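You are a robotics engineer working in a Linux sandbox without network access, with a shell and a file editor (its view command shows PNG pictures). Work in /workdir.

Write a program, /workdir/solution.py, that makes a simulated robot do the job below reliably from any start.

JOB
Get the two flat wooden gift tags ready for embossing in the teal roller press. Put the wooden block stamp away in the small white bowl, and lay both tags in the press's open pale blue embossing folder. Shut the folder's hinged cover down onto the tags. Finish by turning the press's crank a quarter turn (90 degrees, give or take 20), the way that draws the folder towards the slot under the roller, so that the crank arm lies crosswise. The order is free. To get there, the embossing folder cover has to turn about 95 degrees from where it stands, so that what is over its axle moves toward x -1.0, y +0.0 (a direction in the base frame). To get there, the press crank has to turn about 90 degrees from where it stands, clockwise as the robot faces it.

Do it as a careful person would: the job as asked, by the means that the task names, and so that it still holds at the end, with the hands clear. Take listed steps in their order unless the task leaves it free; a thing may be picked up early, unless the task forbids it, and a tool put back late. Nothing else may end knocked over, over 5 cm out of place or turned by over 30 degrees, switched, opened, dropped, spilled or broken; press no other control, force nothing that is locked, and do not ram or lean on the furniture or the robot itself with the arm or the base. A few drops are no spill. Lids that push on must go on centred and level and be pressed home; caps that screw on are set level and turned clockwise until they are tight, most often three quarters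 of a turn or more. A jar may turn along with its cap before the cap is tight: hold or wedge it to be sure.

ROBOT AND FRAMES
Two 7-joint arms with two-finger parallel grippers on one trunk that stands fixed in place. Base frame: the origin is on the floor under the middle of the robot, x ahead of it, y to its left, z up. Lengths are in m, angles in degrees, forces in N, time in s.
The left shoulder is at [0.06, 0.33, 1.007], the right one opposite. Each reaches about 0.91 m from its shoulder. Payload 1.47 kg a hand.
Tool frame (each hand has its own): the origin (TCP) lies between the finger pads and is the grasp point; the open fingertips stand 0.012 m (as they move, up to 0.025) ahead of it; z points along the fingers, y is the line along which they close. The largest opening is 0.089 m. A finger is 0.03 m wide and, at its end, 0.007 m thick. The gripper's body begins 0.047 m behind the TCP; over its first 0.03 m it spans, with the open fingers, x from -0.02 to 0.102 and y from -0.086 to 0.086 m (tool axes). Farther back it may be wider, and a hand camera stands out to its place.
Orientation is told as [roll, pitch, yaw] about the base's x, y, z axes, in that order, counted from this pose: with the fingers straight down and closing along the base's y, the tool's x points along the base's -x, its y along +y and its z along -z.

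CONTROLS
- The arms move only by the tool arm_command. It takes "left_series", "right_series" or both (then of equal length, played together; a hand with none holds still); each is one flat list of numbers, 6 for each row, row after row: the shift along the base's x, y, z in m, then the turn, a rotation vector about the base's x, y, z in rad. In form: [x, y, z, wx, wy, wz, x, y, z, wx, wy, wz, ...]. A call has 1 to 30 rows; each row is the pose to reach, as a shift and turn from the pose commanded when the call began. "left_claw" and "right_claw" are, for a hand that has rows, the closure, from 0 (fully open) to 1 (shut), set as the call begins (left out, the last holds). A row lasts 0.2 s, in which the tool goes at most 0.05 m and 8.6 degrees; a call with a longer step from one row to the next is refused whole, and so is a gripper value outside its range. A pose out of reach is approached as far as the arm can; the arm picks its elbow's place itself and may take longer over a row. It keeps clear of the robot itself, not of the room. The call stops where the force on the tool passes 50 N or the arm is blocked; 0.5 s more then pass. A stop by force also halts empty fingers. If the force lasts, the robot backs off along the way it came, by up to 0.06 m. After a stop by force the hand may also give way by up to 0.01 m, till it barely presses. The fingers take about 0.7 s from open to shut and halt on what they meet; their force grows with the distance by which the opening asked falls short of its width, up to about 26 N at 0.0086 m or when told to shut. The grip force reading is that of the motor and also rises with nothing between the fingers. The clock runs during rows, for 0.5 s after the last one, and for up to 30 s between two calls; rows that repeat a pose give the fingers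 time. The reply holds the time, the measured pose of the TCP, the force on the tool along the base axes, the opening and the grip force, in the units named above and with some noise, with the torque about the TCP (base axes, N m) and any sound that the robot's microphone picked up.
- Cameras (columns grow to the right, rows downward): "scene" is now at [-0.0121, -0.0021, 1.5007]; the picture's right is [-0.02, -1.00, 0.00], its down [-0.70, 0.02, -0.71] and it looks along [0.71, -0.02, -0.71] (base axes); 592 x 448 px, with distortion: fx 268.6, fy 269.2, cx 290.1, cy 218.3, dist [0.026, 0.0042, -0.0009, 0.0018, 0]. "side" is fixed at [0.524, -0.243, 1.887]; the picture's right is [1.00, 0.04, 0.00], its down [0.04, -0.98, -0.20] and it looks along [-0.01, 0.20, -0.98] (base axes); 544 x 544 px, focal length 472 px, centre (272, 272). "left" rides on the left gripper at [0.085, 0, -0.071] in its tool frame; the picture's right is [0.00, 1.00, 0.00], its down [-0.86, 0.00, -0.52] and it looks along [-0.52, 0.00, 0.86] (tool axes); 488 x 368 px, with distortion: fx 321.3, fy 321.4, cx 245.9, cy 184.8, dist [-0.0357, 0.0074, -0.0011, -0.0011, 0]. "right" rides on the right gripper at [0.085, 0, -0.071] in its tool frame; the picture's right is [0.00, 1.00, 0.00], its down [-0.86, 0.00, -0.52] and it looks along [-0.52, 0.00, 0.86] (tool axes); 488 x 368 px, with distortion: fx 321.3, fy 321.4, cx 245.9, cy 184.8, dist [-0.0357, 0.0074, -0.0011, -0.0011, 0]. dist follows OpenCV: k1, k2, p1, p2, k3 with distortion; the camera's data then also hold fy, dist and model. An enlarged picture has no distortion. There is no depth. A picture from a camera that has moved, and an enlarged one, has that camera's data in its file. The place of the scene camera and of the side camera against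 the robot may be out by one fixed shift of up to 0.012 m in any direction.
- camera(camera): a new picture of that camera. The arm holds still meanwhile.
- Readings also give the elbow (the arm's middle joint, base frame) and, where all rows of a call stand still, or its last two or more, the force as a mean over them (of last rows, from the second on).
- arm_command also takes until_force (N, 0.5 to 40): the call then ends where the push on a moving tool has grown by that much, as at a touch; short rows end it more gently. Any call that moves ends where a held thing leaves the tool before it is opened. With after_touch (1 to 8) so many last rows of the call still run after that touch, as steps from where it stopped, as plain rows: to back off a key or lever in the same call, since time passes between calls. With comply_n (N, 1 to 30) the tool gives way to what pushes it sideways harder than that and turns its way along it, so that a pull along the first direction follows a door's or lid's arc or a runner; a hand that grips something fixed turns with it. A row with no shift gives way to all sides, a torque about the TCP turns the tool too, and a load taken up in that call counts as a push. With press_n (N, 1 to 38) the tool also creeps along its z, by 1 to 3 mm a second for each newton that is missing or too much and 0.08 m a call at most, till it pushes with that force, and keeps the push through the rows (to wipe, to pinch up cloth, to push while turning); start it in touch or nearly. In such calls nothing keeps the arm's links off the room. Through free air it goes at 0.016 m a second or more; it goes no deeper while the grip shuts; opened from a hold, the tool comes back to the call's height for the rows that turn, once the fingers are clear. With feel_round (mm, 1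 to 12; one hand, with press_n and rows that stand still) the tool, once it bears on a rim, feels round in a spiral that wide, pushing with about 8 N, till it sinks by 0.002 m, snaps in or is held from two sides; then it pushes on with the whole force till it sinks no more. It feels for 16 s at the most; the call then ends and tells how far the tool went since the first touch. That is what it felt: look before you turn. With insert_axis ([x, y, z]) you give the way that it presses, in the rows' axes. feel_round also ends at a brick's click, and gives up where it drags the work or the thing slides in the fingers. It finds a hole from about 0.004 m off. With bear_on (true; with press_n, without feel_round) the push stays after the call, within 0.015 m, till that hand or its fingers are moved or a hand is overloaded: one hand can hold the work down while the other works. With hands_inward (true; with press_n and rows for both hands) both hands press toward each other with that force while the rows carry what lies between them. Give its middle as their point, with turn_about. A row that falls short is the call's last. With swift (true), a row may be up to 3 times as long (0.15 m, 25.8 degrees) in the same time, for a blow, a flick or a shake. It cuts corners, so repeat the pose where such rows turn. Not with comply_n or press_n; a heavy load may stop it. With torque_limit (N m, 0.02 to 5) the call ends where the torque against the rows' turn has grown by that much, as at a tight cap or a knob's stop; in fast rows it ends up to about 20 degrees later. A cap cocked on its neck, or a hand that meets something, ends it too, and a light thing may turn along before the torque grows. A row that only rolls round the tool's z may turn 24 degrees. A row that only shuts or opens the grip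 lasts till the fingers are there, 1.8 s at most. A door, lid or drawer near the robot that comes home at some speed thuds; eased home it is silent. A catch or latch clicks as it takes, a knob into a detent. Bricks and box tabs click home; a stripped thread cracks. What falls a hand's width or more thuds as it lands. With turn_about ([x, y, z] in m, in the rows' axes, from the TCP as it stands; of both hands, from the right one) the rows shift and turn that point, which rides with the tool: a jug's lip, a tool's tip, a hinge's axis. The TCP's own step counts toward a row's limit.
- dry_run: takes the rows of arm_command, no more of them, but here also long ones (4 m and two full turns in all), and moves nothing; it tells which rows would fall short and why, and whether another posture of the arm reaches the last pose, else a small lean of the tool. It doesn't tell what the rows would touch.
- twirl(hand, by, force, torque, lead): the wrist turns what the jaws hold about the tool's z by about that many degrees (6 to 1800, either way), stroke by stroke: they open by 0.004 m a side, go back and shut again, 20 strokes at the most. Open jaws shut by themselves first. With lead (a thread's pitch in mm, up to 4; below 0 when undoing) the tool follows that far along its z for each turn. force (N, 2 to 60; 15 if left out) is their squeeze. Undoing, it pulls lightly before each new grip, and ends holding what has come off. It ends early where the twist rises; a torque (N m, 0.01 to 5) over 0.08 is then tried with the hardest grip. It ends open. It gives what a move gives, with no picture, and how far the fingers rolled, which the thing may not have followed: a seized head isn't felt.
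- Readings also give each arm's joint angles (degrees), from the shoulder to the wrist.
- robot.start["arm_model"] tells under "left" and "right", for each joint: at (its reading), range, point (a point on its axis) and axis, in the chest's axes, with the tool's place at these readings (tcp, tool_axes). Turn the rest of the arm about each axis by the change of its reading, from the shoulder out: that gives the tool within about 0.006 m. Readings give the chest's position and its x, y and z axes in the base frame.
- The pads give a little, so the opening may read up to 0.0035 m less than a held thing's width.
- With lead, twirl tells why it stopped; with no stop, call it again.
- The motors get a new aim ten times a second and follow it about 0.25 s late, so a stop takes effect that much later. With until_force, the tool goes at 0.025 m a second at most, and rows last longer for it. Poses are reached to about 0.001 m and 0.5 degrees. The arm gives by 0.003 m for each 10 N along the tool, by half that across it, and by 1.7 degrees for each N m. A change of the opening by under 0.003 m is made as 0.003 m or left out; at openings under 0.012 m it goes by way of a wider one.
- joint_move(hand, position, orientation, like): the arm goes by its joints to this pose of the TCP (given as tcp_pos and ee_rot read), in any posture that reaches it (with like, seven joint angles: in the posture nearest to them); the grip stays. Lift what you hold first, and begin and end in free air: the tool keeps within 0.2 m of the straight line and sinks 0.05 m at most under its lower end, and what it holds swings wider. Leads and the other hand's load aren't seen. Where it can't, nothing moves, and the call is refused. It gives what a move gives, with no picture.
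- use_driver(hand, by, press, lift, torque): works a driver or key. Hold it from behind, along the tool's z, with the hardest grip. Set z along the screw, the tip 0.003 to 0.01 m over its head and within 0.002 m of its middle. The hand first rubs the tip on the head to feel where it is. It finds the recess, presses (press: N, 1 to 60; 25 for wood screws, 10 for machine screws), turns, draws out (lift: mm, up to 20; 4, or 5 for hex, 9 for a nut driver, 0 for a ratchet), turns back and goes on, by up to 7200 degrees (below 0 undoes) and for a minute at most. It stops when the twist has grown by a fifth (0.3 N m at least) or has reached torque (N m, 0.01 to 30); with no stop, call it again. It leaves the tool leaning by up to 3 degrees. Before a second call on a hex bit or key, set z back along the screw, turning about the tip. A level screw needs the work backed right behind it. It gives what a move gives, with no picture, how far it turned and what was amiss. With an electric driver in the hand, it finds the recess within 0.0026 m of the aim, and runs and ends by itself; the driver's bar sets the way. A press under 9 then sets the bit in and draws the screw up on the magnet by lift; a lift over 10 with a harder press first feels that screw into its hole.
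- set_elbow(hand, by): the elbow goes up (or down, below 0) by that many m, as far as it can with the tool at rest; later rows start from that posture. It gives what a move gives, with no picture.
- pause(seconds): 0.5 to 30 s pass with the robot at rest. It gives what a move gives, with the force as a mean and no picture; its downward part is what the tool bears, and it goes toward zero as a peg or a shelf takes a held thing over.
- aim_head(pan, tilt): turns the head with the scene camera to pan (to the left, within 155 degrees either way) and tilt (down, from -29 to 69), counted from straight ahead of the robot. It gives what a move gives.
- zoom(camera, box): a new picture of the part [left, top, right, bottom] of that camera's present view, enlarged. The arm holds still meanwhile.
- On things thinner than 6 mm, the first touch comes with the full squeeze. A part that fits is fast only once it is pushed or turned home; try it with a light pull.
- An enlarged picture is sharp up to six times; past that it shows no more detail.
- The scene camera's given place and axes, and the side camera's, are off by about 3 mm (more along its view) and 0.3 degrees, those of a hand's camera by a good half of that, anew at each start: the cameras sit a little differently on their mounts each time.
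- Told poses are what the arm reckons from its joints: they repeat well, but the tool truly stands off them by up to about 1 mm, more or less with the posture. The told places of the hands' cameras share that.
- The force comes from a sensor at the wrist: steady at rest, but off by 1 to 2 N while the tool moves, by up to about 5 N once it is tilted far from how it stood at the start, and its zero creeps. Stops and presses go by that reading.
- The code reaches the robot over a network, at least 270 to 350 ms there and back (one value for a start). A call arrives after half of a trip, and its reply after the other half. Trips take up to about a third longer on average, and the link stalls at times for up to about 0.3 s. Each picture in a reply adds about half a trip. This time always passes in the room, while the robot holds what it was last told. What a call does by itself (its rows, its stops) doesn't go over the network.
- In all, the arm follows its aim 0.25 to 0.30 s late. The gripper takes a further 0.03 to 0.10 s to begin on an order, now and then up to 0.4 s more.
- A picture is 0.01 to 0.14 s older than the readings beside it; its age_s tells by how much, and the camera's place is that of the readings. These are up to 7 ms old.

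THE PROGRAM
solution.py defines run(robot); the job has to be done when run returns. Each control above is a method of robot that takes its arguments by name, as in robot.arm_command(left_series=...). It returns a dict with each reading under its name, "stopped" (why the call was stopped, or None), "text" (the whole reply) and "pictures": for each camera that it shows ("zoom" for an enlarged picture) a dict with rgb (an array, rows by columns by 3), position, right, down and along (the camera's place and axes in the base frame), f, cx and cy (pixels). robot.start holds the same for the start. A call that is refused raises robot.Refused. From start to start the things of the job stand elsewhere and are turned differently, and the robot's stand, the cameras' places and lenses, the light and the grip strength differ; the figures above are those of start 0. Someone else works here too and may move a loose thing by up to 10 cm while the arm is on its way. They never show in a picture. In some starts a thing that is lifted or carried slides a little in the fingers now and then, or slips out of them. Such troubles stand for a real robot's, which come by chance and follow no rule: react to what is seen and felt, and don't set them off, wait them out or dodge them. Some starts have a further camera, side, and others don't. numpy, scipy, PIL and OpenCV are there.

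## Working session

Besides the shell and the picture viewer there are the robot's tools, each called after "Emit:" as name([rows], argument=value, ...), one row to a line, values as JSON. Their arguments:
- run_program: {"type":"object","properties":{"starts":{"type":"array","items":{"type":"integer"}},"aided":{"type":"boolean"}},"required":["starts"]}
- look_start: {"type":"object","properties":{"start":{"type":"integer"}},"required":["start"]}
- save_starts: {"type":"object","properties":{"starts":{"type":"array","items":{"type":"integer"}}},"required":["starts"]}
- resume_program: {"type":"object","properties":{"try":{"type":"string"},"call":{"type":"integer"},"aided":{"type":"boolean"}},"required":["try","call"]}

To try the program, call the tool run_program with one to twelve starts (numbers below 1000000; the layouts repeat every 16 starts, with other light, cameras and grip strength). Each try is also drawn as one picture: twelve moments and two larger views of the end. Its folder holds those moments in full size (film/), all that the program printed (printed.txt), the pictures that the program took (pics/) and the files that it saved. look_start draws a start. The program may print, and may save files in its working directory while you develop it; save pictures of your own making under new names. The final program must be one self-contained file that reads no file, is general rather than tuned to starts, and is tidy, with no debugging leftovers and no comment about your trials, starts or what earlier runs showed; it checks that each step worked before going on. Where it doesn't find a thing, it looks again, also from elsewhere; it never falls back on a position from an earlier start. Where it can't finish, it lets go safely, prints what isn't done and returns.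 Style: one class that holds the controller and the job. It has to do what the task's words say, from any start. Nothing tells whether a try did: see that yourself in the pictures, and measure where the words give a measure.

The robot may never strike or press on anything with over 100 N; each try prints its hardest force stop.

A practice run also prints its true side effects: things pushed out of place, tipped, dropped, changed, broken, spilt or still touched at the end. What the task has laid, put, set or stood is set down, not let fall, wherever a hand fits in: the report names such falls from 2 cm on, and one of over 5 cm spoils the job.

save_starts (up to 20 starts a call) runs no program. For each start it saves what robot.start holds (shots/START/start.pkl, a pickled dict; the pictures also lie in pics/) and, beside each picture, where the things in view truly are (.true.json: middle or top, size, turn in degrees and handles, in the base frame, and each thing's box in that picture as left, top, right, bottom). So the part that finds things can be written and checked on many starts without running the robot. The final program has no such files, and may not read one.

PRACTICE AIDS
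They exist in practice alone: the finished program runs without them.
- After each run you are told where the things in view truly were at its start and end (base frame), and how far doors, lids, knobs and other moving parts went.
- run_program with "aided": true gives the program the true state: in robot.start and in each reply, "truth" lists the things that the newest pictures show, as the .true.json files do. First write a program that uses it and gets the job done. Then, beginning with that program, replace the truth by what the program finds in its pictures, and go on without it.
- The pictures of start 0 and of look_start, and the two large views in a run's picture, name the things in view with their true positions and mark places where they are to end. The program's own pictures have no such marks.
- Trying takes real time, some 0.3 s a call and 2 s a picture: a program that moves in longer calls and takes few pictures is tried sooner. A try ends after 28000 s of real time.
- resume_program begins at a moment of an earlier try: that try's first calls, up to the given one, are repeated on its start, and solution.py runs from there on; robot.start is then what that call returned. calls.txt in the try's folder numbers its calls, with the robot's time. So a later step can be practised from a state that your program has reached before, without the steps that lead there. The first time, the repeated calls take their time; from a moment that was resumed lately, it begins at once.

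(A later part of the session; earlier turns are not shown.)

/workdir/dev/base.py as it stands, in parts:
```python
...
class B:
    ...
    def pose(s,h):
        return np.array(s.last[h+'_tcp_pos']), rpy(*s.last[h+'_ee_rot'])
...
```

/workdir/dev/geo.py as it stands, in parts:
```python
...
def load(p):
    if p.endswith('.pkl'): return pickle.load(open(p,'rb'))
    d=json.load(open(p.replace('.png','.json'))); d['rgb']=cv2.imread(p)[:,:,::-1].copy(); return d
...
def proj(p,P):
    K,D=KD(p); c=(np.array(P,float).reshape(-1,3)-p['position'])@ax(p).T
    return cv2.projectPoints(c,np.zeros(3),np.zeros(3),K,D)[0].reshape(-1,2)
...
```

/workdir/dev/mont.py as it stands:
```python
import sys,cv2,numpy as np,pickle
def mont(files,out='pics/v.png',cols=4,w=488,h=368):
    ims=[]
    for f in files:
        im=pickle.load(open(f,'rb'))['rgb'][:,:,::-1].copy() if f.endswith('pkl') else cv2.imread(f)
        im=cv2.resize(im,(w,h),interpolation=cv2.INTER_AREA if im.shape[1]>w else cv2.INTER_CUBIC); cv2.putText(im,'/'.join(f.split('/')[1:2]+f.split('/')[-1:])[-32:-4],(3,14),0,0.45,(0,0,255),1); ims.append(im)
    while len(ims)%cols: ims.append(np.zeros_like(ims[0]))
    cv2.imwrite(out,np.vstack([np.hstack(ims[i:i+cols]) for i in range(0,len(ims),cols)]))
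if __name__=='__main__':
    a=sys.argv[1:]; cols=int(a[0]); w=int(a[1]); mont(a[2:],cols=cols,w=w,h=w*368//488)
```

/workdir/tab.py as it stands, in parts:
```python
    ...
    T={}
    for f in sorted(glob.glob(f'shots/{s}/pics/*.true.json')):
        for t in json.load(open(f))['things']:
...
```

Emit:
resume_program(try="003_start0", call=57, aided=true)

```text
start 0: the program ran to its end; ended at 188 s after 63 calls; force stops 0; side effects: none; picture: runs/005_start0/film.png
truly, at the start (base frame, m): wood block stamp middle [0.598, 0.035, 0.819], turned -90.0 degrees; bead dish middle [0.635, -0.44, 0.776], turned 100.0 degrees; plywood gift tag middle [0.474, -0.276, 0.761], turned 121.0 degrees; embossing folder top [0.608, 0.035, 0.806], turned -90.0 degrees; plywood gift tag middle [0.597, -0.171, 0.761], turned 161.0 degrees; embossing folder cover middle [0.68, 0.035, 0.876], turned to 95.0 degrees (shut 0.0, open 99.0); press crank middle [0.484, 0.15, 0.863], turned to 0.0 degrees (shut 0.0, open 360.0); press roller middle [0.61, 0.15, 0.831], turned to 0.0 degrees (shut 0.0, open 360.0); embossing press middle [0.61, 0.15, 0.819], turned -90.0 degrees; press bed middle [0.61, 0.035, 0.8], slid to 0.0 (shut 0.0, open 0.23)
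truly, at the end (base frame, m): wood block stamp middle [0.635, -0.439, 0.777], turned -90.0 degrees; bead dish middle [0.635, -0.44, 0.776], turned 100.0 degrees; embossing folder top [0.608, 0.049, 0.806], turned -90.0 degrees; embossing folder cover middle [0.607, 0.049, 0.813], turned to 3.9 degrees (shut 0.0, open 99.0); press crank middle [0.484, 0.118, 0.832], turned to 88.1 degrees (shut 0.0, open 360.0); press roller middle [0.61, 0.15, 0.831], turned to 40.3 degrees (shut 0.0, open 360.0); press bed middle [0.61, 0.049, 0.8], slid to 0.0141 (shut 0.0, open 0.23); embossing press middle [0.61, 0.15, 0.819], turned -90.0 degrees; punch plunger middle [0.759, 0.37, 0.8], slid to -0.0 (shut 0.0, open 0.016)
truly, parts that move: embossing folder cover turns from 0 (shut) to 99 (open) degrees: 95 at the start, 3.9 to 95.2 on the way, 3.9 at the end; press crank turns from 0 (shut) to 360 (open) degrees: 0 at the start, 0 to 88.1 on the way, 88.1 at the end; press roller turns from 0 (shut) to 360 (open) degrees: 0 at the start, 0 to 40.3 on the way, 40.3 at the end; press bed slides from 0 (shut) to 230 (open) mm: 0 at the start, 0 to 14.1 on the way, 14.1 at the end; punch plunger slides from 0 (shut) to 16 (open) mm: -0 at the start, -0 to -0 on the way, -0 at the end; punch lever turns from -9 (shut) to 2 (open) degrees: -9 at the start, -9 to -9 on the way, -9 at the end
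5.5]
left -> [0.465  0.172  0.9631] got [0.4652, 0.1725, 0.9633] [-14.9, -0.1, -0.2] F [0.4, 0.6, -0.5] op 0.0508 0.0 stop None J [55.6, -12.0, -38.8, 129.6, 8.1, 55.6, -167.4]
left -> [0.465  0.1513 0.8858] got [0.4648, 0.1511, 0.8858] [-14.9, -0.1, 0.3] F [0.2, 0.5, -0.3] op 0.0508 0.0 stop None J [57.7, -2.2, -39.0, 135.2, 18.8, 43.0, -174.4]
left -> [0.4648 0.1511 0.8858] got [0.4648, 0.1512, 0.886] [-15.0, -0.2, 0.3] F [0.3, 0.5, -0.5] op 0.0288 0.0 stop None J [57.7, -2.2, -39.0, 135.2, 18.7, 43.0, -174.4]
left -> [0.465  0.142  0.8852] got [0.4652, 0.1423, 0.8844] [-7.9, 0.2, 0.1] F [-0.3, 1.5, 0.5] op 0.0292 0.7 stop None J [58.9, 0.2, -36.8, 132.2, 10.5, 45.3, -165.2]
   NOW [4.6]
left -> [0.465  0.1312 0.8824] got [0.4649, 0.1309, 0.883] [0.7, 0.0, -0.1] F [0.1, 0.1, -0.4] op 0.0288 0.0 stop None J [60.9, 3.6, -34.7, 128.2, 1.9, 49.1, -155.2]
   NOW [17.9]
left -> [0.465  0.1212 0.8774] got [0.4648, 0.1205, 0.8776] [9.5, 0.1, 0.1] F [0.1, 0.8, 0.1] op 0.0292 0.1 stop None J [63.1, 8.7, -33.2, 123.0, -4.2, 54.6, -147.4]
   NOW [29.8]
left -> [0.465  0.1125 0.8705] got [0.4654, 0.1136, 0.8702] [18.3, -0.1, -0.3] F [0.3, -0.4, 0.1] op 0.0288 0.1 stop None J [67.8, 14.9, -35.0, 117.9, -8.0, 60.0, -142.7]
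   NOW [40.8]
left -> [0.465  0.1053 0.862 ] got [0.4644, 0.1047, 0.8619] [26.7, 0.0, 0.3] F [0.0, 0.4, -0.1] op 0.0292 0.0 stop None J [69.3, 21.7, -33.8, 111.8, -10.3, 66.4, -138.5]
   NOW [53.6]
left -> [0.465  0.1001 0.8522] got [0.4645, 0.1002, 0.852] [35.5, 0.1, 0.0] F [0.0, -0.1, 0.6] op 0.0292 0.2 stop None J [70.4, 28.8, -32.9, 105.9, -12.7, 72.6, -135.9]
   NOW [64.7]
left -> [0.465  0.097  0.8416] got [0.4653, 0.0965, 0.8416] [44.0, 0.1, 0.0] F [0.3, -0.7, 0.1] op 0.0292 0.4 stop None J [70.9, 36.3, -32.0, 99.4, -14.5, 79.1, -134.2]
   NOW [76.5]
left -> [0.465  0.0961 0.8305] got [0.4654, 0.0965, 0.8312] [52.6, -0.1, -0.1] F [0.2, -0.6, 0.7] op 0.0288 0.0 stop None J [72.4, 44.1, -32.9, 93.5, -15.6, 84.9, -133.5]
   NOW [88.1]
left -> [0.4654 0.0965 0.8312] got [0.4655, 0.0965, 0.8313] [52.7, -0.1, -0.1] F [0.5, -0.7, 0.3] op 0.0461 0.1 stop None J [72.5, 44.2, -32.9, 93.4, -15.7, 85.0, -133.5]
left -> [0.465  0.0246 0.8851] got [0.4651, 0.0249, 0.8848] [52.7, -0.1, -0.1] F [0.1, -0.8, -0.1] op 0.0461 0.2 stop None J [71.1, 49.7, -30.3, 72.5, -14.0, 100.6, -135.6]
left -> [0.49 0.12 1.05] got [0.4893, 0.1196, 1.0491] [-0.1, 0.2, -0.2] F [0.3, 0.0, -0.3] op 0.0461 0.0 stop None J [62.2, -0.3, -36.1, 103.7, 0.0, 76.7, -154.0]
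   NOW [88.1]
```

```bash
cd /workdir; head -42 runs/005_start0/printed.txt | sed 's/stopped in row/row/; s/(right hand).*tool got//; s/^right -> \[[^]]*\]//' | grep -v 'head pan' | cut -c1-170; python3 dev/mont.py 4 440 runs/005_start0/{k0,k1,k_60,ks_60,k_20,ks_20,k_2,ks_2,c0,c2,c2s,c3}.pkl
```

```text
 got [0.5805, -0.0047, 0.9695] [27.9, -0.1, -90.1] F [-0.2, 0.1, -0.1] op 0.0259 0.0 stop None J [65.1, 15.3, -31.6, 109.0, -13.9, 35.8, -44.2]
 got [0.6522, -0.0049, 0.9945] [27.8, -0.1, -90.1] F [0.1, 0.4, 0.1] op 0.0259 0.0 stop None J [56.8, 25.8, -29.9, 91.3, -2.9, 42.1, -56.1]
 got [0.6756, -0.0046, 0.9492] [28.2, 0.2, -89.8] F [-0.5, 0.5, 0.0] op 0.0259 0.0 stop None J [52.9, 31.9, -27.4, 90.1, -0.4, 36.5, -57.7]
   NOW [95.2]
 got [0.6528, -0.0054, 0.9492] [31.0, 0.2, -89.8] F [0.0, -0.1, 0.5] op 0.0259 0.1 stop None J [58.2, 27.5, -30.7, 98.7, -5.3, 30.8, -52.6]
   NOW [89.3]
 got [0.6317, -0.0058, 0.9443] [33.4, -0.2, -90.2] F [0.3, -0.2, 0.0] op 0.0259 0.0 stop None J [63.9, 24.6, -34.8, 105.4, -11.1, 26.4, -46.0]
   NOW [79.3]
 got [0.5995, -0.0041, 0.9312] [39.2, -0.1, -90.1] F [0.0, 0.2, -0.3] op 0.0259 0.6 stop None J [78.0, 23.2, -47.3, 116.0, -21.9, 16.8, -32.6]
   NOW [54.6]
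 got [0.573, -0.0051, 0.9097] [45.7, 0.1, -90.1] F [-0.1, 0.3, 0.2] op 0.0259 0.1 stop None J [94.3, 29.4, -63.5, 124.5, -31.3, 5.9, -16.9]
   NOW [39.9]
 got [0.5507, -0.0052, 0.882] [51.6, 0.0, -90.0] F [0.3, -0.1, 0.1] op 0.0259 0.5 stop None J [105.1, 43.2, -73.1, 130.8, -30.0, -5.1, -6.8]
   NOW [24.8]
 got [0.5396, -0.0052, 0.8621] [55.5, -0.1, -89.9] F [-0.1, -0.1, 0.0] op 0.0259 0.1 stop None J [109.2, 53.7, -75.1, 133.8, -26.1, -11.1, -1.7]
   NOW [14.9]
 got [0.5309, -0.0044, 0.8446] [59.4, 0.0, -89.9] F [-0.4, 0.2, 0.0] op 0.0259 0.3 stop None J [112.4, 63.4, -75.2, 135.6, -21.2, -15.2, 2.7]
   NOW [6.6]
 got [0.5281, -0.0054, 0.8327] [59.9, 0.0, -89.9] F [0.0, 0.1, 0.6] op 0.0259 0.0 stop None J [112.6, 66.2, -74.2, 135.9, -19.6, -16.3, 4.1]
   NOW [3.9]
 got [0.5274, -0.0051, 0.8305] [59.8, 0.0, -89.9] F [-2.0, -0.1, 0.8] op 0.0265 0.9 stop row 2  J [112.6, 66.4, -73.9, 135.9, -19.4, -16.3, 4.2]
2 row 2 (right hand): the force on the tool changed by as much as was asked; the commanded 
   NOW [4.0]
 got [0.4981, -0.0054, 0.8292] [60.0, 0.0, -89.9] F [0.2, 0.0, 0.6] op 0.0259 0.1 stop None J [118.8, 66.4, -74.7, 140.2, -18.1, -15.2, 5.2]
   NOW [3.9]
 got [0.4868, -0.0046, 0.9432] [60.3, -0.1, -90.3] F [0.5, 0.5, 0.6] op 0.0259 0.0 stop None J [132.1, 49.7, -91.7, 142.4, -24.1, -2.5, -5.8]
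 got [0.4497, -0.2497, 1.0492] [0.0, 0.1, -45.1] F [0.3, 0.0, -0.1] op 0.0259 0.0 stop None J [145.2, 21.2, -140.9, 119.3, 13.6, 77.9, -135.5]
left -> [0.465  0.172  0.9631] got [0.4652, 0.1725, 0.9633] [-14.9, -0.1, -0.2] F [0.4, 0.6, -0.5] op 0.0508 0.0 stop None J [55.6, -12.0, -38.8, 129.6, 8.1, 55.6, -167.4
left -> [0.465  0.1513 0.8858] got [0.4648, 0.1511, 0.8858] [-14.9, -0.1, 0.3] F [0.2, 0.5, -0.3] op 0.0508 0.0 stop None J [57.7, -2.2, -39.0, 135.2, 18.8, 43.0, -174.4]
left -> [0.4648 0.1511 0.8858] got [0.4648, 0.1512, 0.886] [-15.0, -0.2, 0.3] F [0.3, 0.5, -0.5] op 0.0288 0.0 stop None J [57.7, -2.2, -39.0, 135.2, 18.7, 43.0, -174.4]
left -> [0.465  0.142  0.8852] got [0.4652, 0.1423, 0.8844] [-7.9, 0.2, 0.1] F [-0.3, 1.5, 0.5] op 0.0292 0.7 stop None J [58.9, 0.2, -36.8, 132.2, 10.5, 45.3, -165.2]
   NOW [4.6]
left -> [0.465  0.1312 0.8824] got [0.4649, 0.1309, 0.883] [0.7, 0.0, -0.1] F [0.1, 0.1, -0.4] op 0.0288 0.0 stop None J [60.9, 3.6, -34.7, 128.2, 1.9, 49.1, -155.2]
   NOW [17.9]
```

View /workdir/pics/v.png

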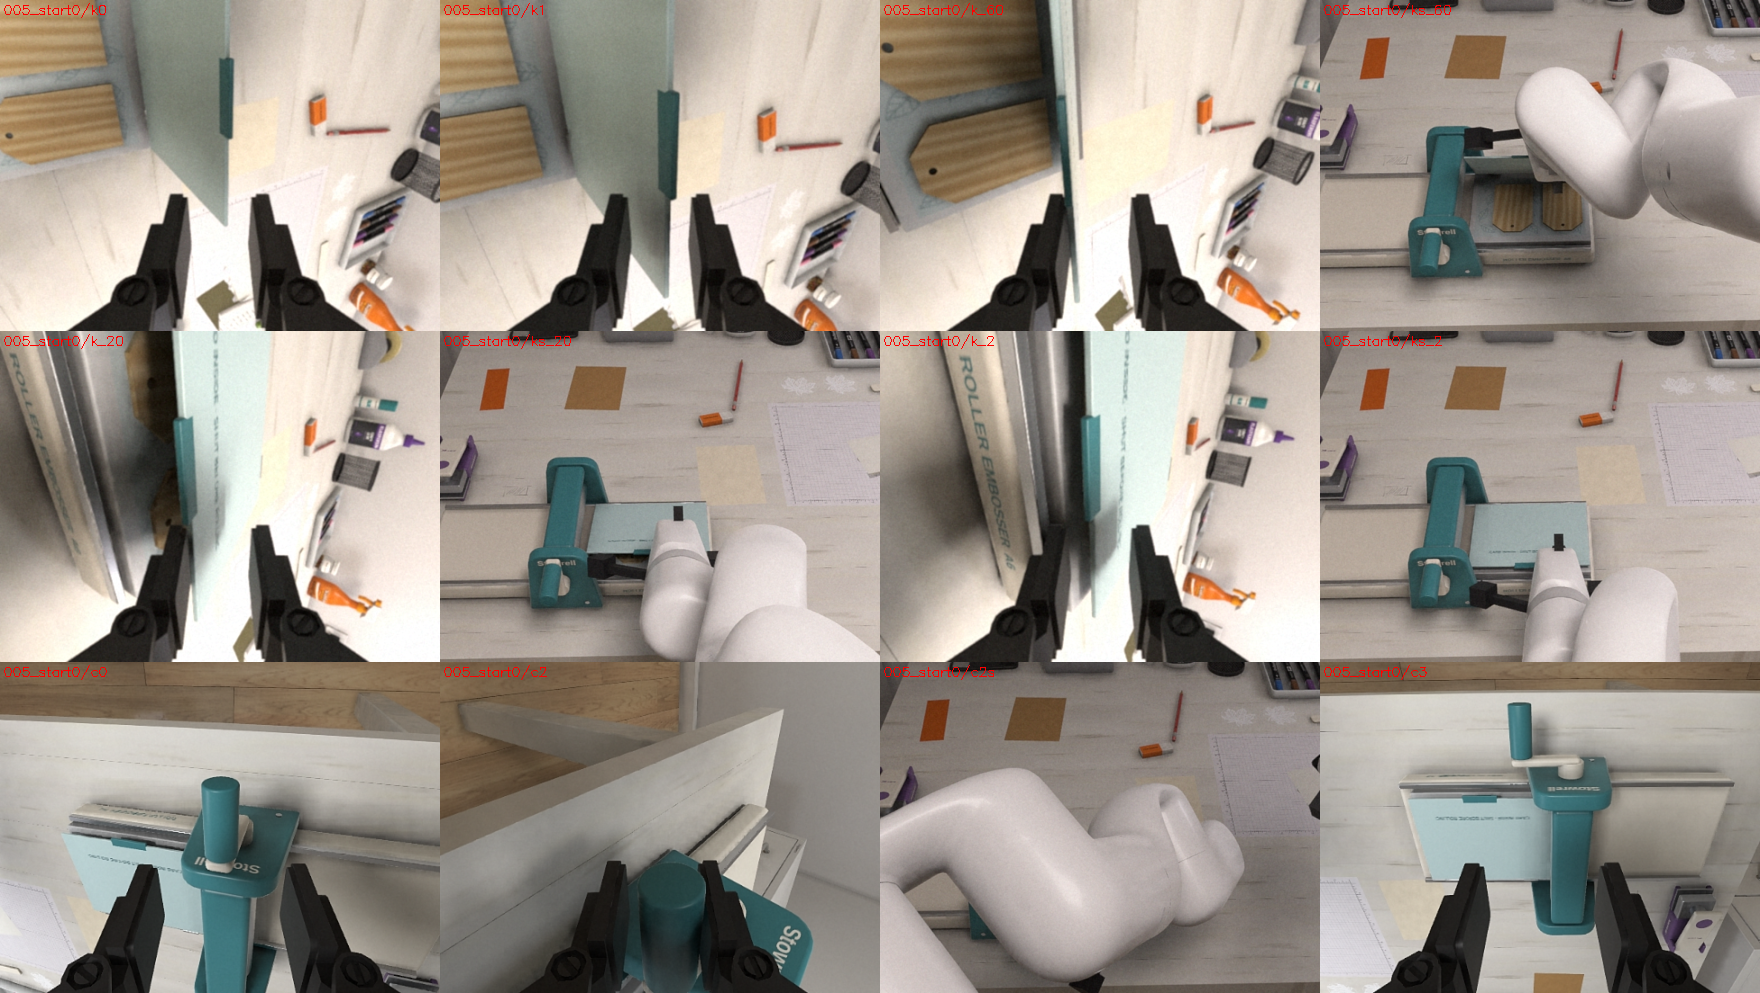

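```bash
cd /workdir
cat > /tmp/m.py <<'E'
import sys; sys.path.insert(0,'dev')
from geo import *
def feats(rgb):
    s=cv2.GaussianBlur(rgb.astype(np.float32),(0,0),1.0)
    L=np.log(s+8); lum=s.mean(2)
    c=np.dstack([L[...,0]-L[...,1],L[...,2]-L[...,1]])
    m=(lum>0.6*np.percentile(lum,95))&(np.abs(c).max(2)<0.2)&(lum<250)
    w=np.median(c[m],0); white=np.median(lum[m])
    return c-w,lum/white,w,white
for s in range(16):
    d=pickle.load(open(f'shots/{s}/start.pkl','rb'))
    for cam in ('right',):
        p=d['pictures'][cam]; c,l,w,white=feats(p['rgb'])
        T=json.load(open(f'shots/{s}/pics/000_{cam}.true.json'))['things']
        f=[t for t in json.load(open(f'shots/{s}/pics/000_left.true.json'))['things'] if t['name']=='embossing folder'][0]['top']
        def at(P):
            u,v=proj(p,[P])[0].round().astype(int)
            if not(2<u<485 and 2<v<365): return '      -        '
            return '%5.2f %5.2f %4.2f'%(*c[v-1:v+2,u-1:u+2].mean((0,1)),l[v,u])
        tg=[t for t in T if 'tag' in t['name']]
        print(s,'wb %5.2f %5.2f %3d'%(*w,white),'| tag',at(tg[0]['centre']),'| floor',at([.3,-.2,.76]),'| teal',at([f[0]-.085,f[1]+.115,.877]),'| cover',at([f[0]+.07,f[1]-.05,.87]),'| fold',at([f[0],f[1]-.05,.806]),'| card',at([f[0]+.18,f[1]-.14,.76]),'| fing %5.2f %5.2f %4.2f'%(*c[330,80],l[330,80]))
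E
python3 /tmp/m.py
```

```text
0 wb  0.06 -0.06 183 | tag  0.12 -0.27 0.80 | floor  0.18 -0.25 0.45 | teal -0.62  0.08 0.47 | cover -0.12  0.01 0.80 | fold -0.07  0.04 0.83 | card  0.03 -0.07 0.99 | fing  0.02 -0.02 0.17
1 wb -0.01 -0.01 177 | tag  0.12 -0.27 0.77 | floor  0.15 -0.20 0.48 | teal -0.62  0.08 0.48 | cover -0.15  0.02 0.85 | fold -0.08  0.04 0.92 | card  0.03 -0.07 1.05 | fing  0.01 -0.01 0.16
2 wb  0.02 -0.00 169 | tag  0.12 -0.25 0.80 | floor  0.15 -0.19 0.64 | teal -0.63  0.10 0.53 | cover -0.14  0.04 0.88 | fold -0.09  0.05 0.94 | card  0.03 -0.06 1.05 | fing -0.01 -0.03 0.14
3 wb  0.02 -0.07 154 | tag  0.13 -0.27 0.69 | floor  0.16 -0.22 0.50 | teal -0.62  0.07 0.48 | cover -0.13  0.01 0.81 | fold -0.07  0.03 0.87 | card  0.03 -0.07 0.99 | fing  0.00 -0.03 0.17
4 wb  0.02 -0.06 177 | tag  0.13 -0.26 0.79 | floor  0.14 -0.20 0.58 | teal -0.62  0.09 0.48 | cover -0.13  0.03 0.85 | fold -0.08  0.04 0.91 | card  0.03 -0.07 1.04 | fing -0.00 -0.00 0.16
5 wb -0.00 -0.02 181 | tag  0.13 -0.25 0.75 | floor  0.15 -0.19 0.58 | teal       -         | cover -0.15  0.04 0.85 | fold -0.08  0.05 0.95 | card  0.02 -0.07 1.03 | fing -0.00 -0.03 0.17
6 wb  0.01 -0.05 179 | tag  0.12 -0.27 0.76 | floor  0.16 -0.21 0.53 | teal -0.63  0.08 0.51 | cover -0.15  0.02 0.81 | fold -0.08  0.04 0.87 | card  0.03 -0.07 1.02 | fing  0.02 -0.01 0.16
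7 wb  0.01 -0.04 192 | tag  0.13 -0.28 0.72 | floor  0.17 -0.20 0.58 | teal -0.62  0.09 0.53 | cover -0.14  0.03 0.85 | fold -0.07  0.04 0.91 | card  0.03 -0.07 1.02 | fing  0.01 -0.01 0.16
8 wb  0.01 -0.03 170 | tag  0.12 -0.26 0.75 | floor  0.17 -0.21 0.62 | teal -0.62  0.08 0.46 | cover -0.13  0.02 0.82 | fold -0.08  0.04 0.88 | card  0.03 -0.07 1.02 | fing -0.00 -0.02 0.15
9 wb -0.02  0.02 173 | tag  0.14 -0.27 0.66 | floor  0.16 -0.20 0.53 | teal -0.63  0.09 0.50 | cover -0.15  0.03 0.83 | fold -0.08  0.04 0.92 | card  0.03 -0.07 1.03 | fing -0.02 -0.01 0.16
10 wb  0.02 -0.02 160 | tag  0.13 -0.26 0.72 | floor  0.14 -0.20 0.55 | teal -0.63  0.07 0.51 | cover -0.15  0.02 0.83 | fold -0.07  0.04 0.91 | card  0.03 -0.07 0.98 | fing  0.01 -0.03 0.15
11 wb  0.01 -0.02 161 | tag  0.13 -0.27 0.73 | floor  0.15 -0.19 0.59 | teal -0.65  0.10 0.50 | cover -0.16  0.04 0.83 | fold -0.08  0.04 0.89 | card  0.03 -0.06 1.02 | fing  0.02  0.00 0.15
12 wb -0.03  0.02 153 | tag  0.13 -0.27 0.71 | floor  0.14 -0.19 0.51 | teal -0.64  0.09 0.48 | cover -0.16  0.04 0.83 | fold -0.08  0.05 0.92 | card  0.03 -0.07 0.99 | fing  0.00 -0.00 0.16
13 wb  0.06 -0.03 177 | tag  0.13 -0.27 0.76 | floor  0.17 -0.20 0.62 | teal -0.60  0.09 0.46 | cover -0.13  0.03 0.84 | fold -0.08  0.04 0.92 | card  0.03 -0.07 1.03 | fing  0.00  0.02 0.16
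14 wb  0.03 -0.02 156 | tag  0.14 -0.26 0.68 | floor  0.17 -0.23 0.46 | teal -0.64  0.08 0.49 | cover -0.14  0.02 0.82 | fold -0.08  0.03 0.89 | card  0.03 -0.08 0.95 | fing  0.02  0.01 0.16
15 wb  0.04 -0.05 199 | tag  0.13 -0.27 0.69 | floor  0.15 -0.20 0.57 | teal       -         | cover -0.14  0.02 0.84 | fold -0.08  0.03 0.94 | card  0.03 -0.07 1.01 | fing  0.01 -0.00 0.18
```

```bash
cd /workdir; cat > dev/p1_head.py <<'E'
"""Readies two plywood gift tags for embossing in a roller press.

The right hand puts the stamp in the bowl, lays the tags side by side in the folder and eases
the cover down. The left hand watches the press with its camera and turns the crank at the end.
A pose is [x, y, z, roll, pitch, yaw] of the TCP, in metres and degrees.
"""
from itertools import product
from types import SimpleNamespace

import cv2
import numpy as np
from scipy.ndimage import map_coordinates
from scipy.optimize import minimize
from scipy.spatial.transform import Rotation


class TagEmbosser:
    # Robot. The finger tables run over OPENINGS.
    DOWN = np.diag([-1.0, 1.0, -1.0])
    OPENINGS = [0.0, 0.018, 0.0308, 0.0439, 0.0527, 0.0619, 0.0707, 0.0799, 0.0887]
    CLOSURES = [1.0, 0.8, 0.65, 0.5, 0.4, 0.3, 0.2, 0.1, 0.0]
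    TIP_AHEAD = [0.025, 0.0258, 0.0253, 0.024, 0.0227, 0.0211, 0.0188, 0.016, 0.013]
    KNUCKLE_OUT = [0.052, 0.059, 0.064, 0.069, 0.072, 0.076, 0.079, 0.083, 0.086]
    WIDE = 0.0887
    LENS = np.array([0.085, 0.0, -0.071])
    REACH = 0.635

    # Loose things. A tag's outline runs about its middle, with the hole end at +x.
    TAG = np.array([0.09, 0.056, 0.003])
    TAG_OUTLINE = np.array([[-0.045, -0.028], [0.0295, -0.028], [0.045, -0.0125],
                            [0.045, 0.0125], [0.0295, 0.028], [-0.045, 0.028]])
    STAMP_LIES = ((0.054, 0.032, 0.027), (0.054, 0.027, 0.032), (0.032, 0.027, 0.054))
    BOWL_RADIUS, BOWL_HEIGHT, BOWL_FLOOR = 0.047, 0.033, 0.004

    # Press, in its own frame: on the table under its middle, x along the roller, y the feed.
    FOLDER = np.array([-0.002, -0.115, 0.046])
    FOLDER_HALF = np.array([0.062, 0.083])
    HINGE = np.array([0.064, -0.115, 0.048])
    COVER_LENGTH = 0.132
    CRANK_AXIS = np.array([-0.145, 0.0, 0.071])
    CRANK_RADIUS = 0.05
    FEED_PER_DEGREE = 0.00016
    DESK_HEIGHT = 0.76

E
cat > dev/p3_vision.py <<'E'
    # ---------------------------------------------------------------- geometry

    @staticmethod
    def turn(roll=0.0, pitch=0.0, yaw=0.0):
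        return Rotation.from_euler("xyz", [roll, pitch, yaw], degrees=True).as_matrix()

    def axes(self, pose):
        """The tool's axes at a pose, as columns."""
        return self.turn(*pose[3:]) @ self.DOWN

    @staticmethod
    def box(xs, ys, zs):
        return np.array(list(product(xs, ys, zs)), float)

    def from_press(self, points, press=None):
        press = self.press if press is None else press
        return np.asarray(points, float) @ self.turn(yaw=press[3]).T + press[:3]

    def to_press(self, points):
        return (np.asarray(points, float) - self.press[:3]) @ self.turn(yaw=self.press[3])

    def body(self, kind, size):
        """Corners of a tag or of the stamp about its middle."""
        half = np.asarray(size) / 2
        if kind == "tag":
            return np.array([[x, y, z] for x, y in self.TAG_OUTLINE for z in (-half[2], half[2])])
        return self.box(*zip(-half, half))

    def corners(self, thing):
        return self.body(thing.kind, thing.size) @ self.turn(*thing.rot).T + thing.at

    # ---------------------------------------------------------------- pictures

    def make_view(self, camera, picture):
        """Undistorts a picture and marks wood and teal in it: +1 is, -1 is not, 0 is hidden."""
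        lens = np.array([[picture["f"], 0, picture["cx"]],
                         [0, picture.get("fy", picture["f"]), picture["cy"]], [0, 0, 1.0]])
        rgb = cv2.undistort(np.ascontiguousarray(picture["rgb"]), lens,
                            np.array(picture.get("dist", np.zeros(5)), float))
        soft = cv2.GaussianBlur(rgb.astype(np.float32), (0, 0), 0.8)
        logs, light = np.log(soft + 8), soft.mean(2)
        bright = np.percentile(light, 90)
        if camera not in self.colour_cast:
            chroma = logs - logs[..., 1:2]
            white = (light > 0.7 * bright) & (light < 250) & (np.abs(chroma).max(2) < 0.2)
            self.colour_cast[camera] = np.median(chroma[white], 0) if white.any() else np.zeros(3)
        red, green, blue = np.moveaxis(logs - self.colour_cast[camera], 2, 0)
        black = (light < 0.3 * bright) & (red - blue < 0.25) & (green - red < 0.3)
        seen = 1.0 - cv2.dilate(black.astype(np.uint8), np.ones((3, 3), np.uint8))
        wood = np.minimum((red - blue - 0.21) / 0.12, (0.75 - red + blue) / 0.08)
        rotation = np.array([picture["right"], picture["down"], picture["along"]], float)
        return SimpleNamespace(
            eye=np.array(picture["position"], float), matrix=lens @ rotation, f=lens[0, 0],
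            seen=seen.astype(np.float32), shade=green.astype(np.float32),
            wood=(np.clip(wood, -1, 1) * seen).astype(np.float32),
            teal=(np.clip((green - red - 0.38) / 0.15, -1, 1) * seen).astype(np.float32))

    @staticmethod
    def project(view, points):
        rays = (np.asarray(points, float) - view.eye) @ view.matrix.T
        return rays[..., :2] / np.maximum(rays[..., 2:], 0.005)

    @staticmethod
    def unproject(view, pixel, height):
        ray = np.linalg.solve(view.matrix, [pixel[0], pixel[1], 1.0])
        return view.eye + ray * (height - view.eye[2]) / min(ray[2], -0.05)

    @staticmethod
    def sample(image, pixels):
        return map_coordinates(image, [pixels[..., 1], pixels[..., 0]], order=1, cval=0.0)

    def plan_view(self, view, images, height, cell):
        """Redraws images as seen from above on a level plane; also gives each cell's place."""
        rows, columns = view.seen.shape
        frame = np.array([self.unproject(view, pixel, height)[:2]
                          for pixel in product((0, columns), (0, rows))])
        low = np.maximum(frame.min(0), view.eye[:2] - 0.5)
        high = np.maximum(np.minimum(frame.max(0), view.eye[:2] + 0.5), low + 0.15)
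        places = np.stack(np.meshgrid(np.arange(low[0], high[0], cell),
                                      np.arange(low[1], high[1], cell), [height]), -1)[:, :, 0]
        pixels = self.project(view, places).astype(np.float32)
        return places, [cv2.remap(image, pixels, None, cv2.INTER_LINEAR) for image in images]

    @staticmethod
    def peaks(score, floor, spacing, count):
        score, found = score.copy(), []
        while len(found) < count and score.max() > floor:
            row, column = np.unravel_index(score.argmax(), score.shape)
            found.append((row, column))
            cv2.circle(score, (int(column), int(row)), int(spacing), float(floor), -1)
        return found

    @staticmethod
    def climb(score, start, steps, rounds=250):
        """Maximises score near start; steps give the scale of each variable."""
        start, steps = np.asarray(start, float), np.asarray(steps, float)
        simplex = np.vstack([np.zeros(len(start)), np.eye(len(start))])
        best = minimize(lambda u: -score(start + u * steps), simplex[0], method="Nelder-Mead",
                        options=dict(initial_simplex=simplex, xatol=0.03, fatol=1e9, maxfev=rounds))
        return start + best.x * steps, -best.fun

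    # ---------------------------------------------------------------- seeing the press

    def press_parts(self, cover, crank):
        """Convex parts from back to front as (is teal, corners), in the press's frame."""
        feed = np.array([0, self.FEED_PER_DEGREE * crank, 0])
        ring = [(np.cos(a), np.sin(a)) for a in np.linspace(0, 2 * np.pi, 10, endpoint=False)]
        profile = [(0.050, 0.0), (0.0375, 0.102), (0.033, 0.112), (0.024, 0.118)]

        def plate(side):
            return np.array([[side * x, hand * y, z] for x in (0.079, 0.095)
                             for hand in (-1, 1) for y, z in profile])

        def rod(xs, height, radius):
            points = np.array([[x, radius * c, height + radius * s] for x in xs for c, s in ring])
            return points @ self.turn(roll=crank).T + [0, 0, self.CRANK_AXIS[2]]

        def leaf(spans, half_width, half_depth):
            points = self.box([-s for s in spans], (-half_width, half_width),
                              (-half_depth, half_depth))
            return points @ self.turn(pitch=cover).T + self.HINGE + feed

        arm = (-0.116, -0.108)
        return [(True, plate(1)),
                (False, self.box((-0.079, 0.079), (-0.205, 0.205), (0, 0.04))),
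                (False, leaf((0, self.COVER_LENGTH), 0.083, 0.001)),
                (True, leaf((0.128, 0.137), 0.02, 0.002)),
                (False, rod((-0.079, 0.079), 0, 0.02)),
                (True, self.box((-0.079, 0.079), (-0.021, 0.021), (0.098, 0.114))),
                (True, plate(-1)),
                (False, rod((-0.108, -0.095), 0, 0.015)),
                (False, np.vstack([rod(arm, 0, 0.012), rod(arm, self.CRANK_RADIUS, 0.009)])),
                (True, rod((-0.166, -0.117), self.CRANK_RADIUS, 0.011))]

    def teal_match(self, view, parts, press):
        """Teal pixels less other pixels under the drawn model, and the drawn area."""
        drawn = np.zeros(view.teal.shape, np.uint8)
        rotation = self.turn(yaw=press[3])
        for teal, points in parts:
            pixels = np.clip(self.project(view, points @ rotation.T + press[:3]), -2000, 2000)
            cv2.fillConvexPoly(drawn, cv2.convexHull(np.round(pixels * 16).astype(np.int32)),
                               255 * teal, cv2.LINE_AA, 4)
        x, y, w, h = cv2.boundingRect(drawn)
        drawn = drawn[y:y + h, x:x + w]
        return float((view.teal[y:y + h, x:x + w] * drawn).sum()) / 255, float(drawn.sum()) / 255

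    def fit_press(self, views, guess, free_height=False):
        """Refines the press's [x, y, z, yaw]; also gives the share of the model that matches."""
        parts = self.press_parts(self.cover, self.crank)
        free = [0, 1, 2, 3] if free_height else [0, 1, 3]
        press = np.array(guess, float)

        def match(values):
            press[free] = values
            return sum(self.teal_match(view, parts, press)[0] for view in views)

        for step in (0.008, 0.002):
            press[free], best = self.climb(match, press[free], np.array([1, 1, 1, 400])[free] * step)
        return press, best / (1 + sum(self.teal_match(view, parts, press)[1] for view in views))

    def spot_press(self, view, height):
        """Looks for the press anywhere in a view."""
        _, _, stats, middles = cv2.connectedComponentsWithStats((view.teal > 0).astype(np.uint8))
        parts = self.press_parts(self.cover, self.crank)
        for blob in 1 + np.argsort(-stats[1:, cv2.CC_STAT_AREA])[:2]:
            x, y, _ = self.unproject(view, middles[blob], height + 0.09)
            guesses = [np.array([x + dx, y + dy, height, yaw]) for dx, dy, yaw in
                       product((-0.02, 0.01, 0.04, 0.07), (-0.02, 0, 0.02), range(-40, 41, 10))]
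            guess = max(guesses, key=lambda g: self.teal_match(view, parts, g)[0])
            press, quality = self.fit_press([view], guess)
            if quality > 0.55:
                return press
        return None

    def read_angle(self, view, part):
        """The cover's or the crank's angle that fits the view best, or None if it is hidden."""
        angles = np.arange(0, 100, 1.0) if part == "cover" else np.arange(-20, 200, 1.0)
        states = [(a, self.crank) if part == "cover" else (self.cover, a) for a in angles]
        scores = np.array([self.teal_match(view, self.press_parts(*state), self.press)[0]
                           for state in states])
        return angles[scores.argmax()] if scores.max() - np.median(scores) > 40 else None

    # ---------------------------------------------------------------- seeing loose things

    def rim_samples(self, view, corners):
        """Pixels just inside and just outside the outline of a convex body."""
        hull = cv2.convexHull(self.project(view, corners).astype(np.float32))[:, 0].astype(float)
        sides = np.roll(hull, -1, 0) - hull
        lengths = np.linalg.norm(sides, axis=1) + 1e-9
        ends = np.cumsum(lengths)
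        along = (np.arange(72) + 0.5) / 72 * ends[-1]
        side = np.searchsorted(ends, along)
        way = sides[side] / lengths[side, None]
        points = hull[side] + way * (along - ends[side] + lengths[side])[:, None]
        scale = view.f / np.linalg.norm(corners.mean(0) - view.eye)
        offsets = (np.array([0.0004, 0.0015, 0.0035]) * scale + 0.5)[:, None, None]
        outward = way[:, ::-1] * [1, -1]
        return points - offsets * outward, points + offsets * outward

    def contrast(self, view, corners):
        inside, outside = self.rim_samples(view, corners)
        return (self.sample(view.wood, inside).mean() - self.sample(view.wood, outside).mean()) / 2

    def match_quality(self, view, corners):
        """The share of the visible outline that parts wood from something else."""
        inside, outside = (pixels[1] for pixels in self.rim_samples(view, corners))
        visible = self.sample(view.seen, inside) * self.sample(view.seen, outside) > 0.5
        middle = inside.mean(0)
        filled = self.sample(view.wood, np.array([middle + (inside - middle) * share
                                                  for share in (0.2, 0.5, 0.8)]))
        if visible.mean() < 0.45 or (filled < -0.5).mean() > 0.15 or (filled > 0).mean() < 0.4:
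            return 0.0
        edge = (self.sample(view.wood, inside) > 0) & (self.sample(view.wood, outside) < 0)
        return float(edge[visible].mean())

    def fit_resting(self, view, kind, size, place, yaw):
        """Fits a thing that lies level, its middle at the height of place."""
        body = self.body(kind, size)

        def corners(v):
            return body @ self.turn(yaw=v[2]).T + [v[0], v[1], place[2]]

        values = [place[0], place[1], yaw]
        for step in (0.003, 0.001):
            values, score = self.climb(lambda v: self.contrast(view, corners(v)), values,
                                       [step, step, 1500 * step], 90)
        return SimpleNamespace(kind=kind, size=np.array(size), at=np.r_[values[:2], place[2]],
                               rot=np.array([0, 0, values[2]]), score=score,
                               quality=self.match_quality(view, corners(values)))

    def wood_patches(self, view, outline, height, count):
        """Places and headings at which a flat outline covers wood and is ringed by none."""
        cell, radius = 0.003, 22
        places, (wood,) = self.plan_view(view, [view.wood], height, cell)
        yaws, scores = np.arange(0, 180, 10), []
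        for yaw in yaws:
            shape = np.zeros((2 * radius + 1,) * 2, np.uint8)
            points = outline @ self.turn(yaw=yaw)[:2, :2].T / cell + radius
            cv2.fillConvexPoly(shape, cv2.convexHull(np.round(points * 16).astype(np.int32)),
                               1, shift=4)
            ring = cv2.dilate(shape, np.ones((5, 5), np.uint8)) - shape
            kernel = (0.6 * shape / shape.sum() - 0.4 * ring / ring.sum()).astype(np.float32)
            scores.append(cv2.filter2D(wood, -1, kernel, borderType=cv2.BORDER_CONSTANT))
        scores = np.array(scores)
        return [(places[row, column], yaws[scores[:, row, column].argmax()])
                for row, column in self.peaks(scores.max(0), 0.4, 8, count)]

    def support(self, place):
        """Height of the press's bed or of the table at a place."""
        x, y, _ = self.to_press(place)
        on_press = abs(x) < 0.079 and abs(y) < 0.205
        return self.press[2] + (self.FOLDER[2] if on_press else 0.0)

    def see_tags(self, view):
        found = []
        for level in (self.press[2], self.press[2] + self.FOLDER[2]):
            for place, yaw in self.wood_patches(view, self.TAG_OUTLINE, level + self.TAG[2], 5):
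                if abs(self.support(place) - level) < 0.01:
                    place = np.r_[place[:2], level + self.TAG[2] / 2]
                    found += [self.fit_resting(view, "tag", self.TAG, place, heading)
                              for heading in (yaw, yaw + 180)]
        tags = []
        for tag in sorted(found, key=lambda t: -t.score):
            if tag.quality > 0.6 and all(np.linalg.norm(tag.at - t.at) > 0.03 for t in tags):
                tags.append(tag)
        return tags[:2]

    def see_stamp(self, view):
        found = []
        outline = self.box((-0.028, 0.028), (-0.019, 0.019), [0])[:, :2]
        for level in (self.press[2], self.press[2] + self.FOLDER[2]):
            for place, _ in self.wood_patches(view, outline, level + 0.014, 6):
                if abs(self.support(place) - level) > 0.01:
                    continue
                floor = level + (self.BOWL_FLOOR if self.in_bowl(place) else 0.0)
                for size in self.STAMP_LIES:
                    body = self.body("stamp", size)
                    at = self.unproject(view, self.project(view, place), floor + size[2] / 2)
                    yaw = max(range(0, 180, 15),
                              key=lambda a: self.contrast(view, body @ self.turn(yaw=a).T + at))
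                    found.append(self.fit_resting(view, "stamp", size, at, yaw))
        return max((s for s in found if s.quality > 0.7), key=lambda s: s.score, default=None)

    def see_bowl(self, view):
        """Finds the bowl's rim as a ring of edges that all face one middle."""
        cell, radius = 0.001, 54
        places, (shade, seen, wood, teal) = self.plan_view(
            view, [view.shade, view.seen, view.wood, view.teal],
            self.press[2] + self.BOWL_HEIGHT, cell)
        plain = cv2.erode(((seen > 0.99) & (wood < 0) & (teal < 0)).astype(np.uint8),
                          np.ones((7, 7), np.uint8)).astype(np.float32)
        down, across = np.gradient(cv2.GaussianBlur(shade, (0, 0), 1.0))
        slope = across + 1j * down
        facing = plain * slope ** 2 / (np.abs(slope) ** 2 + 0.008 ** 2)
        y, x = np.mgrid[-radius:radius + 1, -radius:radius + 1]
        ring = np.exp(-0.5 * ((np.hypot(x, y) * cell - self.BOWL_RADIUS + 0.001) / 0.0015) ** 2)
        ring /= ring.sum()
        bearing = 2 * np.arctan2(y, x)

        def gather(image, kernel):
            return cv2.filter2D(image.astype(np.float32), -1, kernel.astype(np.float32),
                                borderType=cv2.BORDER_CONSTANT)

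        score = ((gather(facing.real, ring * np.cos(bearing))
                  + gather(facing.imag, ring * np.sin(bearing)))
                 / np.maximum(gather(plain, ring), 0.6))
        found = self.peaks(score, 0.3, 1, 1)
        return places[found[0]].copy() if found else None

    def in_bowl(self, place):
        return self.bowl is not None and np.linalg.norm(place[:2] - self.bowl[:2]) < 0.03

E
cat > dev/tv.py <<'E'
import sys,time,pickle,json,glob
src=open('dev/p1_head.py').read()+open('dev/p3_vision.py').read().replace("found = self.peaks(score, 0.3, 1, 1)","found = self.peaks(score, 0.3, 1, 1); self.bs=[round(float(score[p]),2) for p in self.peaks(score,0,30,2)]")
exec(src)
np.set_printoptions(precision=1,suppress=True,linewidth=200)
for s in range(16):
    d=pickle.load(open(f'shots/{s}/start.pkl','rb'))
    T=[t for f in glob.glob(f'shots/{s}/pics/*.true.json') for t in json.load(open(f))['things']]
    g=lambda n:[t for t in T if t['name']==n]
    f=g('embossing folder')[0]['top']; P=np.array([f[0]+.002,f[1]+.115,.76,0])
    e=TagEmbosser(); e.colour_cast={}; e.cover=95; e.crank=0; e.bowl=None
    t0=time.time()
    L,R=[e.make_view(c,d['pictures'][c]) for c in('left','right')]
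    p=e.spot_press(L,.76); p2,q=e.fit_press([L,R],p,True); e.press=P
    t1=time.time()
    k=np.array([1000,1000,1000,1])
    out='%2d press %s %s q%.2f cov %s cr %s'%(s,(p-P)*k,(p2-P)*k,q,e.read_angle(L,'cover'),e.read_angle(L,'crank'))
    t2=time.time()
    for t in e.see_tags(R):
        b=min(g('plywood gift tag'),key=lambda u:np.linalg.norm(u['centre']-t.at))
        out+=' |T %s %.0f q%.2f'%((t.at-b['centre'])[:2]*1000,(t.rot[2]-b['yaw']+180)%360-180,t.quality)
    t3=time.time()
    st=e.see_stamp(L)
    out+=' |S '+('None' if st is None else '%s %.0f q%.2f'%((st.at-g('wood block stamp')[0]['centre'])*1000,st.rot[2],st.quality))
    t4=time.time()
    b=e.see_bowl(R); out+=' |B %s %s'%(None if b is None else (b-g('bead dish')[0]['centre'])[:2]*1000,e.bs)
    print(out)
print(np.diff([t0,t1,t2,t3,t4,time.time()]))
E
python3 dev/tv.py
```

```text
Traceback (most recent call last):
  File "/workdir/dev/tv.py", line 13, in <module>
    p=e.spot_press(L,.76); p2,q=e.fit_press([L,R],p,True); e.press=P
                                ~~~~~~~~~~~^^^^^^^^^^^^^^
  File "<string>", line 202, in fit_press
IndexError: too many indices for array: array is 0-dimensional, but 1 were indexed
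```

```bash
cd /workdir; cat > /tmp/m.py <<'E'
import pickle
exec(open('dev/p1_head.py').read()+open('dev/p3_vision.py').read())
ims=[]
for s,P in ((0,[.61,.15,.76,0]),(12,[.61,.15,.76,0])):
    d=pickle.load(open(f'shots/{s}/start.pkl','rb'))
    e=TagEmbosser(); e.colour_cast={}; e.cover=95; e.crank=0; e.bowl=None
    L=e.make_view('left',d['pictures']['left']); P=np.array(P)
    print(e.teal_match(L,e.press_parts(95,0),P), e.fit_press([L],P))
    im=cv2.cvtColor(((L.teal+1)*127).astype(np.uint8),cv2.COLOR_GRAY2BGR)
    im=cv2.resize(im,None,fx=2,fy=2)
    for t,pts in e.press_parts(95,0):
        cv2.polylines(im,[cv2.convexHull(((e.project(L,pts+P[:3])+.25)*2).round().astype(np.int32))],True,(0,0,255) if t else (0,255,0),1)
    ims.append(im[200:700,200:800])
cv2.imwrite('pics/v.png',np.hstack(ims))
E
python3 /tmp/m.py
```

```text
(2666.4573529411764, 6519.678431372549) (array([ 0.61205373,  0.14891355,  0.76      , -0.48334299]), np.float64(0.4165164388381594))
(1368.2274509803922, 5354.6627450980395) (array([ 0.60821483,  0.15283503,  0.76      , -0.47061213]), np.float64(0.2649214015504692))
```

View /workdir/pics/v.png

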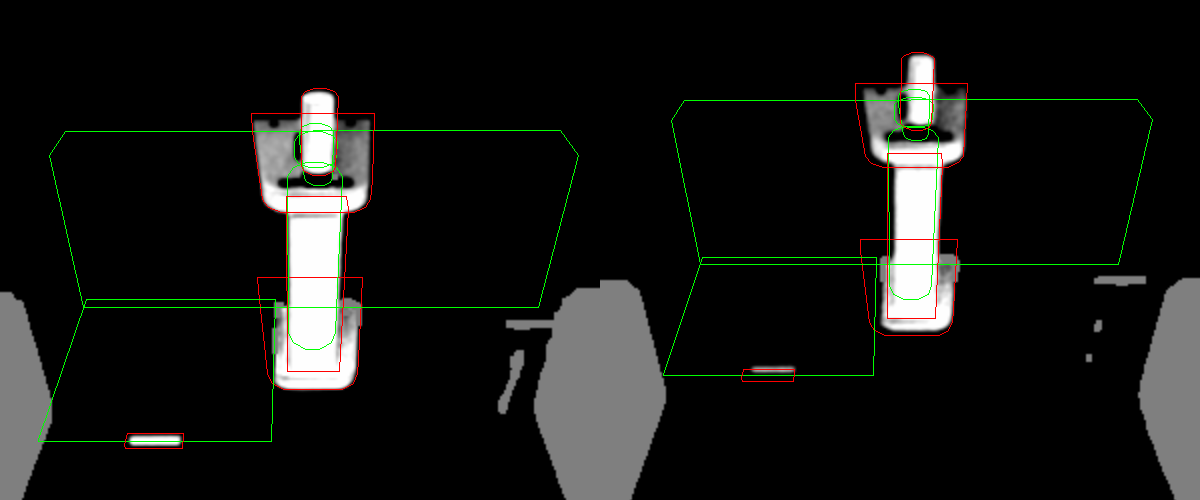

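```bash
cd /workdir; sed -i 's|(green - red - 0.38) / 0.15|(green - red - 0.28) / 0.07|; s|(green - red < 0.3)|(green - red < 0.2)|' dev/p3_vision.py
cat > dev/cal.py <<'E'
import pickle,json,glob,sys
sys.path.insert(0,'dev'); import geo
src=open('dev/p3_vision.py').read()
src=src.replace("[(0.050, 0.0), (0.0375, 0.102), (0.033, 0.112), (0.024, 0.118)]","[(Q[0],Q[1]),(Q[2],0.102),(Q[3],Q[4]-.006),(Q[5],Q[4])]").replace("(0.079, 0.095)","(Q[6],Q[7])").replace("(-0.021, 0.021), (0.098, 0.114)","(-Q[8],Q[8]),(Q[9],Q[10])").replace("(-0.166, -0.117), self.CRANK_RADIUS, 0.011","(-Q[11],-Q[12]),self.CRANK_RADIUS,Q[13]").replace("(0.128, 0.137), 0.02, 0.002","(Q[14],Q[15]),Q[16],.0015")
exec(open('dev/p1_head.py').read()+src)
Q=np.array([.05,.004,.0375,.033,.118,.024,.079,.095,.021,.098,.114,.166,.117,.011,.128,.136,.02])
V=[]
for s in range(16):
    d=pickle.load(open(f'shots/{s}/start.pkl','rb'))
    T=[t for f in glob.glob(f'shots/{s}/pics/*.true.json') for t in json.load(open(f))['things']]
    f=[t for t in T if t['name']=='embossing folder'][0]['top']; P=np.array([f[0]+.002,f[1]+.115,.76,0])
    e=TagEmbosser(); e.colour_cast={}
    V+=[(e.make_view(c,d['pictures'][c]),P,95,0,1) for c in ('left','right')]
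    if s==0:
        V+=[(e.make_view('left',geo.load(f'runs/002_start0/{n}.pkl')),P,95,0,.3) for n in 'abc']
        V+=[(e.make_view('left',geo.load(f'runs/005_start0/c3.pkl')),P,4,88,.5)]
def sc():
    a=e.press_parts(95,0); b=e.press_parts(4,88)
    return sum(w*e.teal_match(v,a if c==95 else b,P)[0] for v,P,c,k,w in V)
best=sc()
for st in (.002,.001,.001,.0005,.0005):
    for i in range(len(Q)):
        for sg in (1,-1):
            while True:
                Q[i]+=sg*st; s=sc()
                if s>best: best=s
                else: Q[i]-=sg*st; break
    print(best,Q.round(4))
E
python3 dev/cal.py
```

```text
120994.7493627451 [0.044  0.01   0.0335 0.027  0.114  0.024  0.079  0.093  0.017  0.1
 0.112  0.164  0.121  0.011  0.126  0.13   0.016 ]
122422.06490196078 [0.046  0.008  0.0345 0.027  0.115  0.024  0.079  0.093  0.018  0.101
 0.11   0.164  0.121  0.01   0.126  0.13   0.016 ]
122553.54644607843 [0.046  0.008  0.0345 0.027  0.115  0.024  0.079  0.093  0.018  0.101
 0.11   0.165  0.12   0.01   0.126  0.13   0.016 ]
122772.99985294118 [0.0455 0.0075 0.0345 0.027  0.1145 0.025  0.079  0.0925 0.0185 0.102
 0.1095 0.165  0.12   0.01   0.1265 0.1305 0.0165]
122791.70325980392 [0.0455 0.007  0.0345 0.027  0.115  0.0245 0.079  0.092  0.0185 0.102
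 0.1095 0.165  0.12   0.01   0.1265 0.13   0.0165]
```

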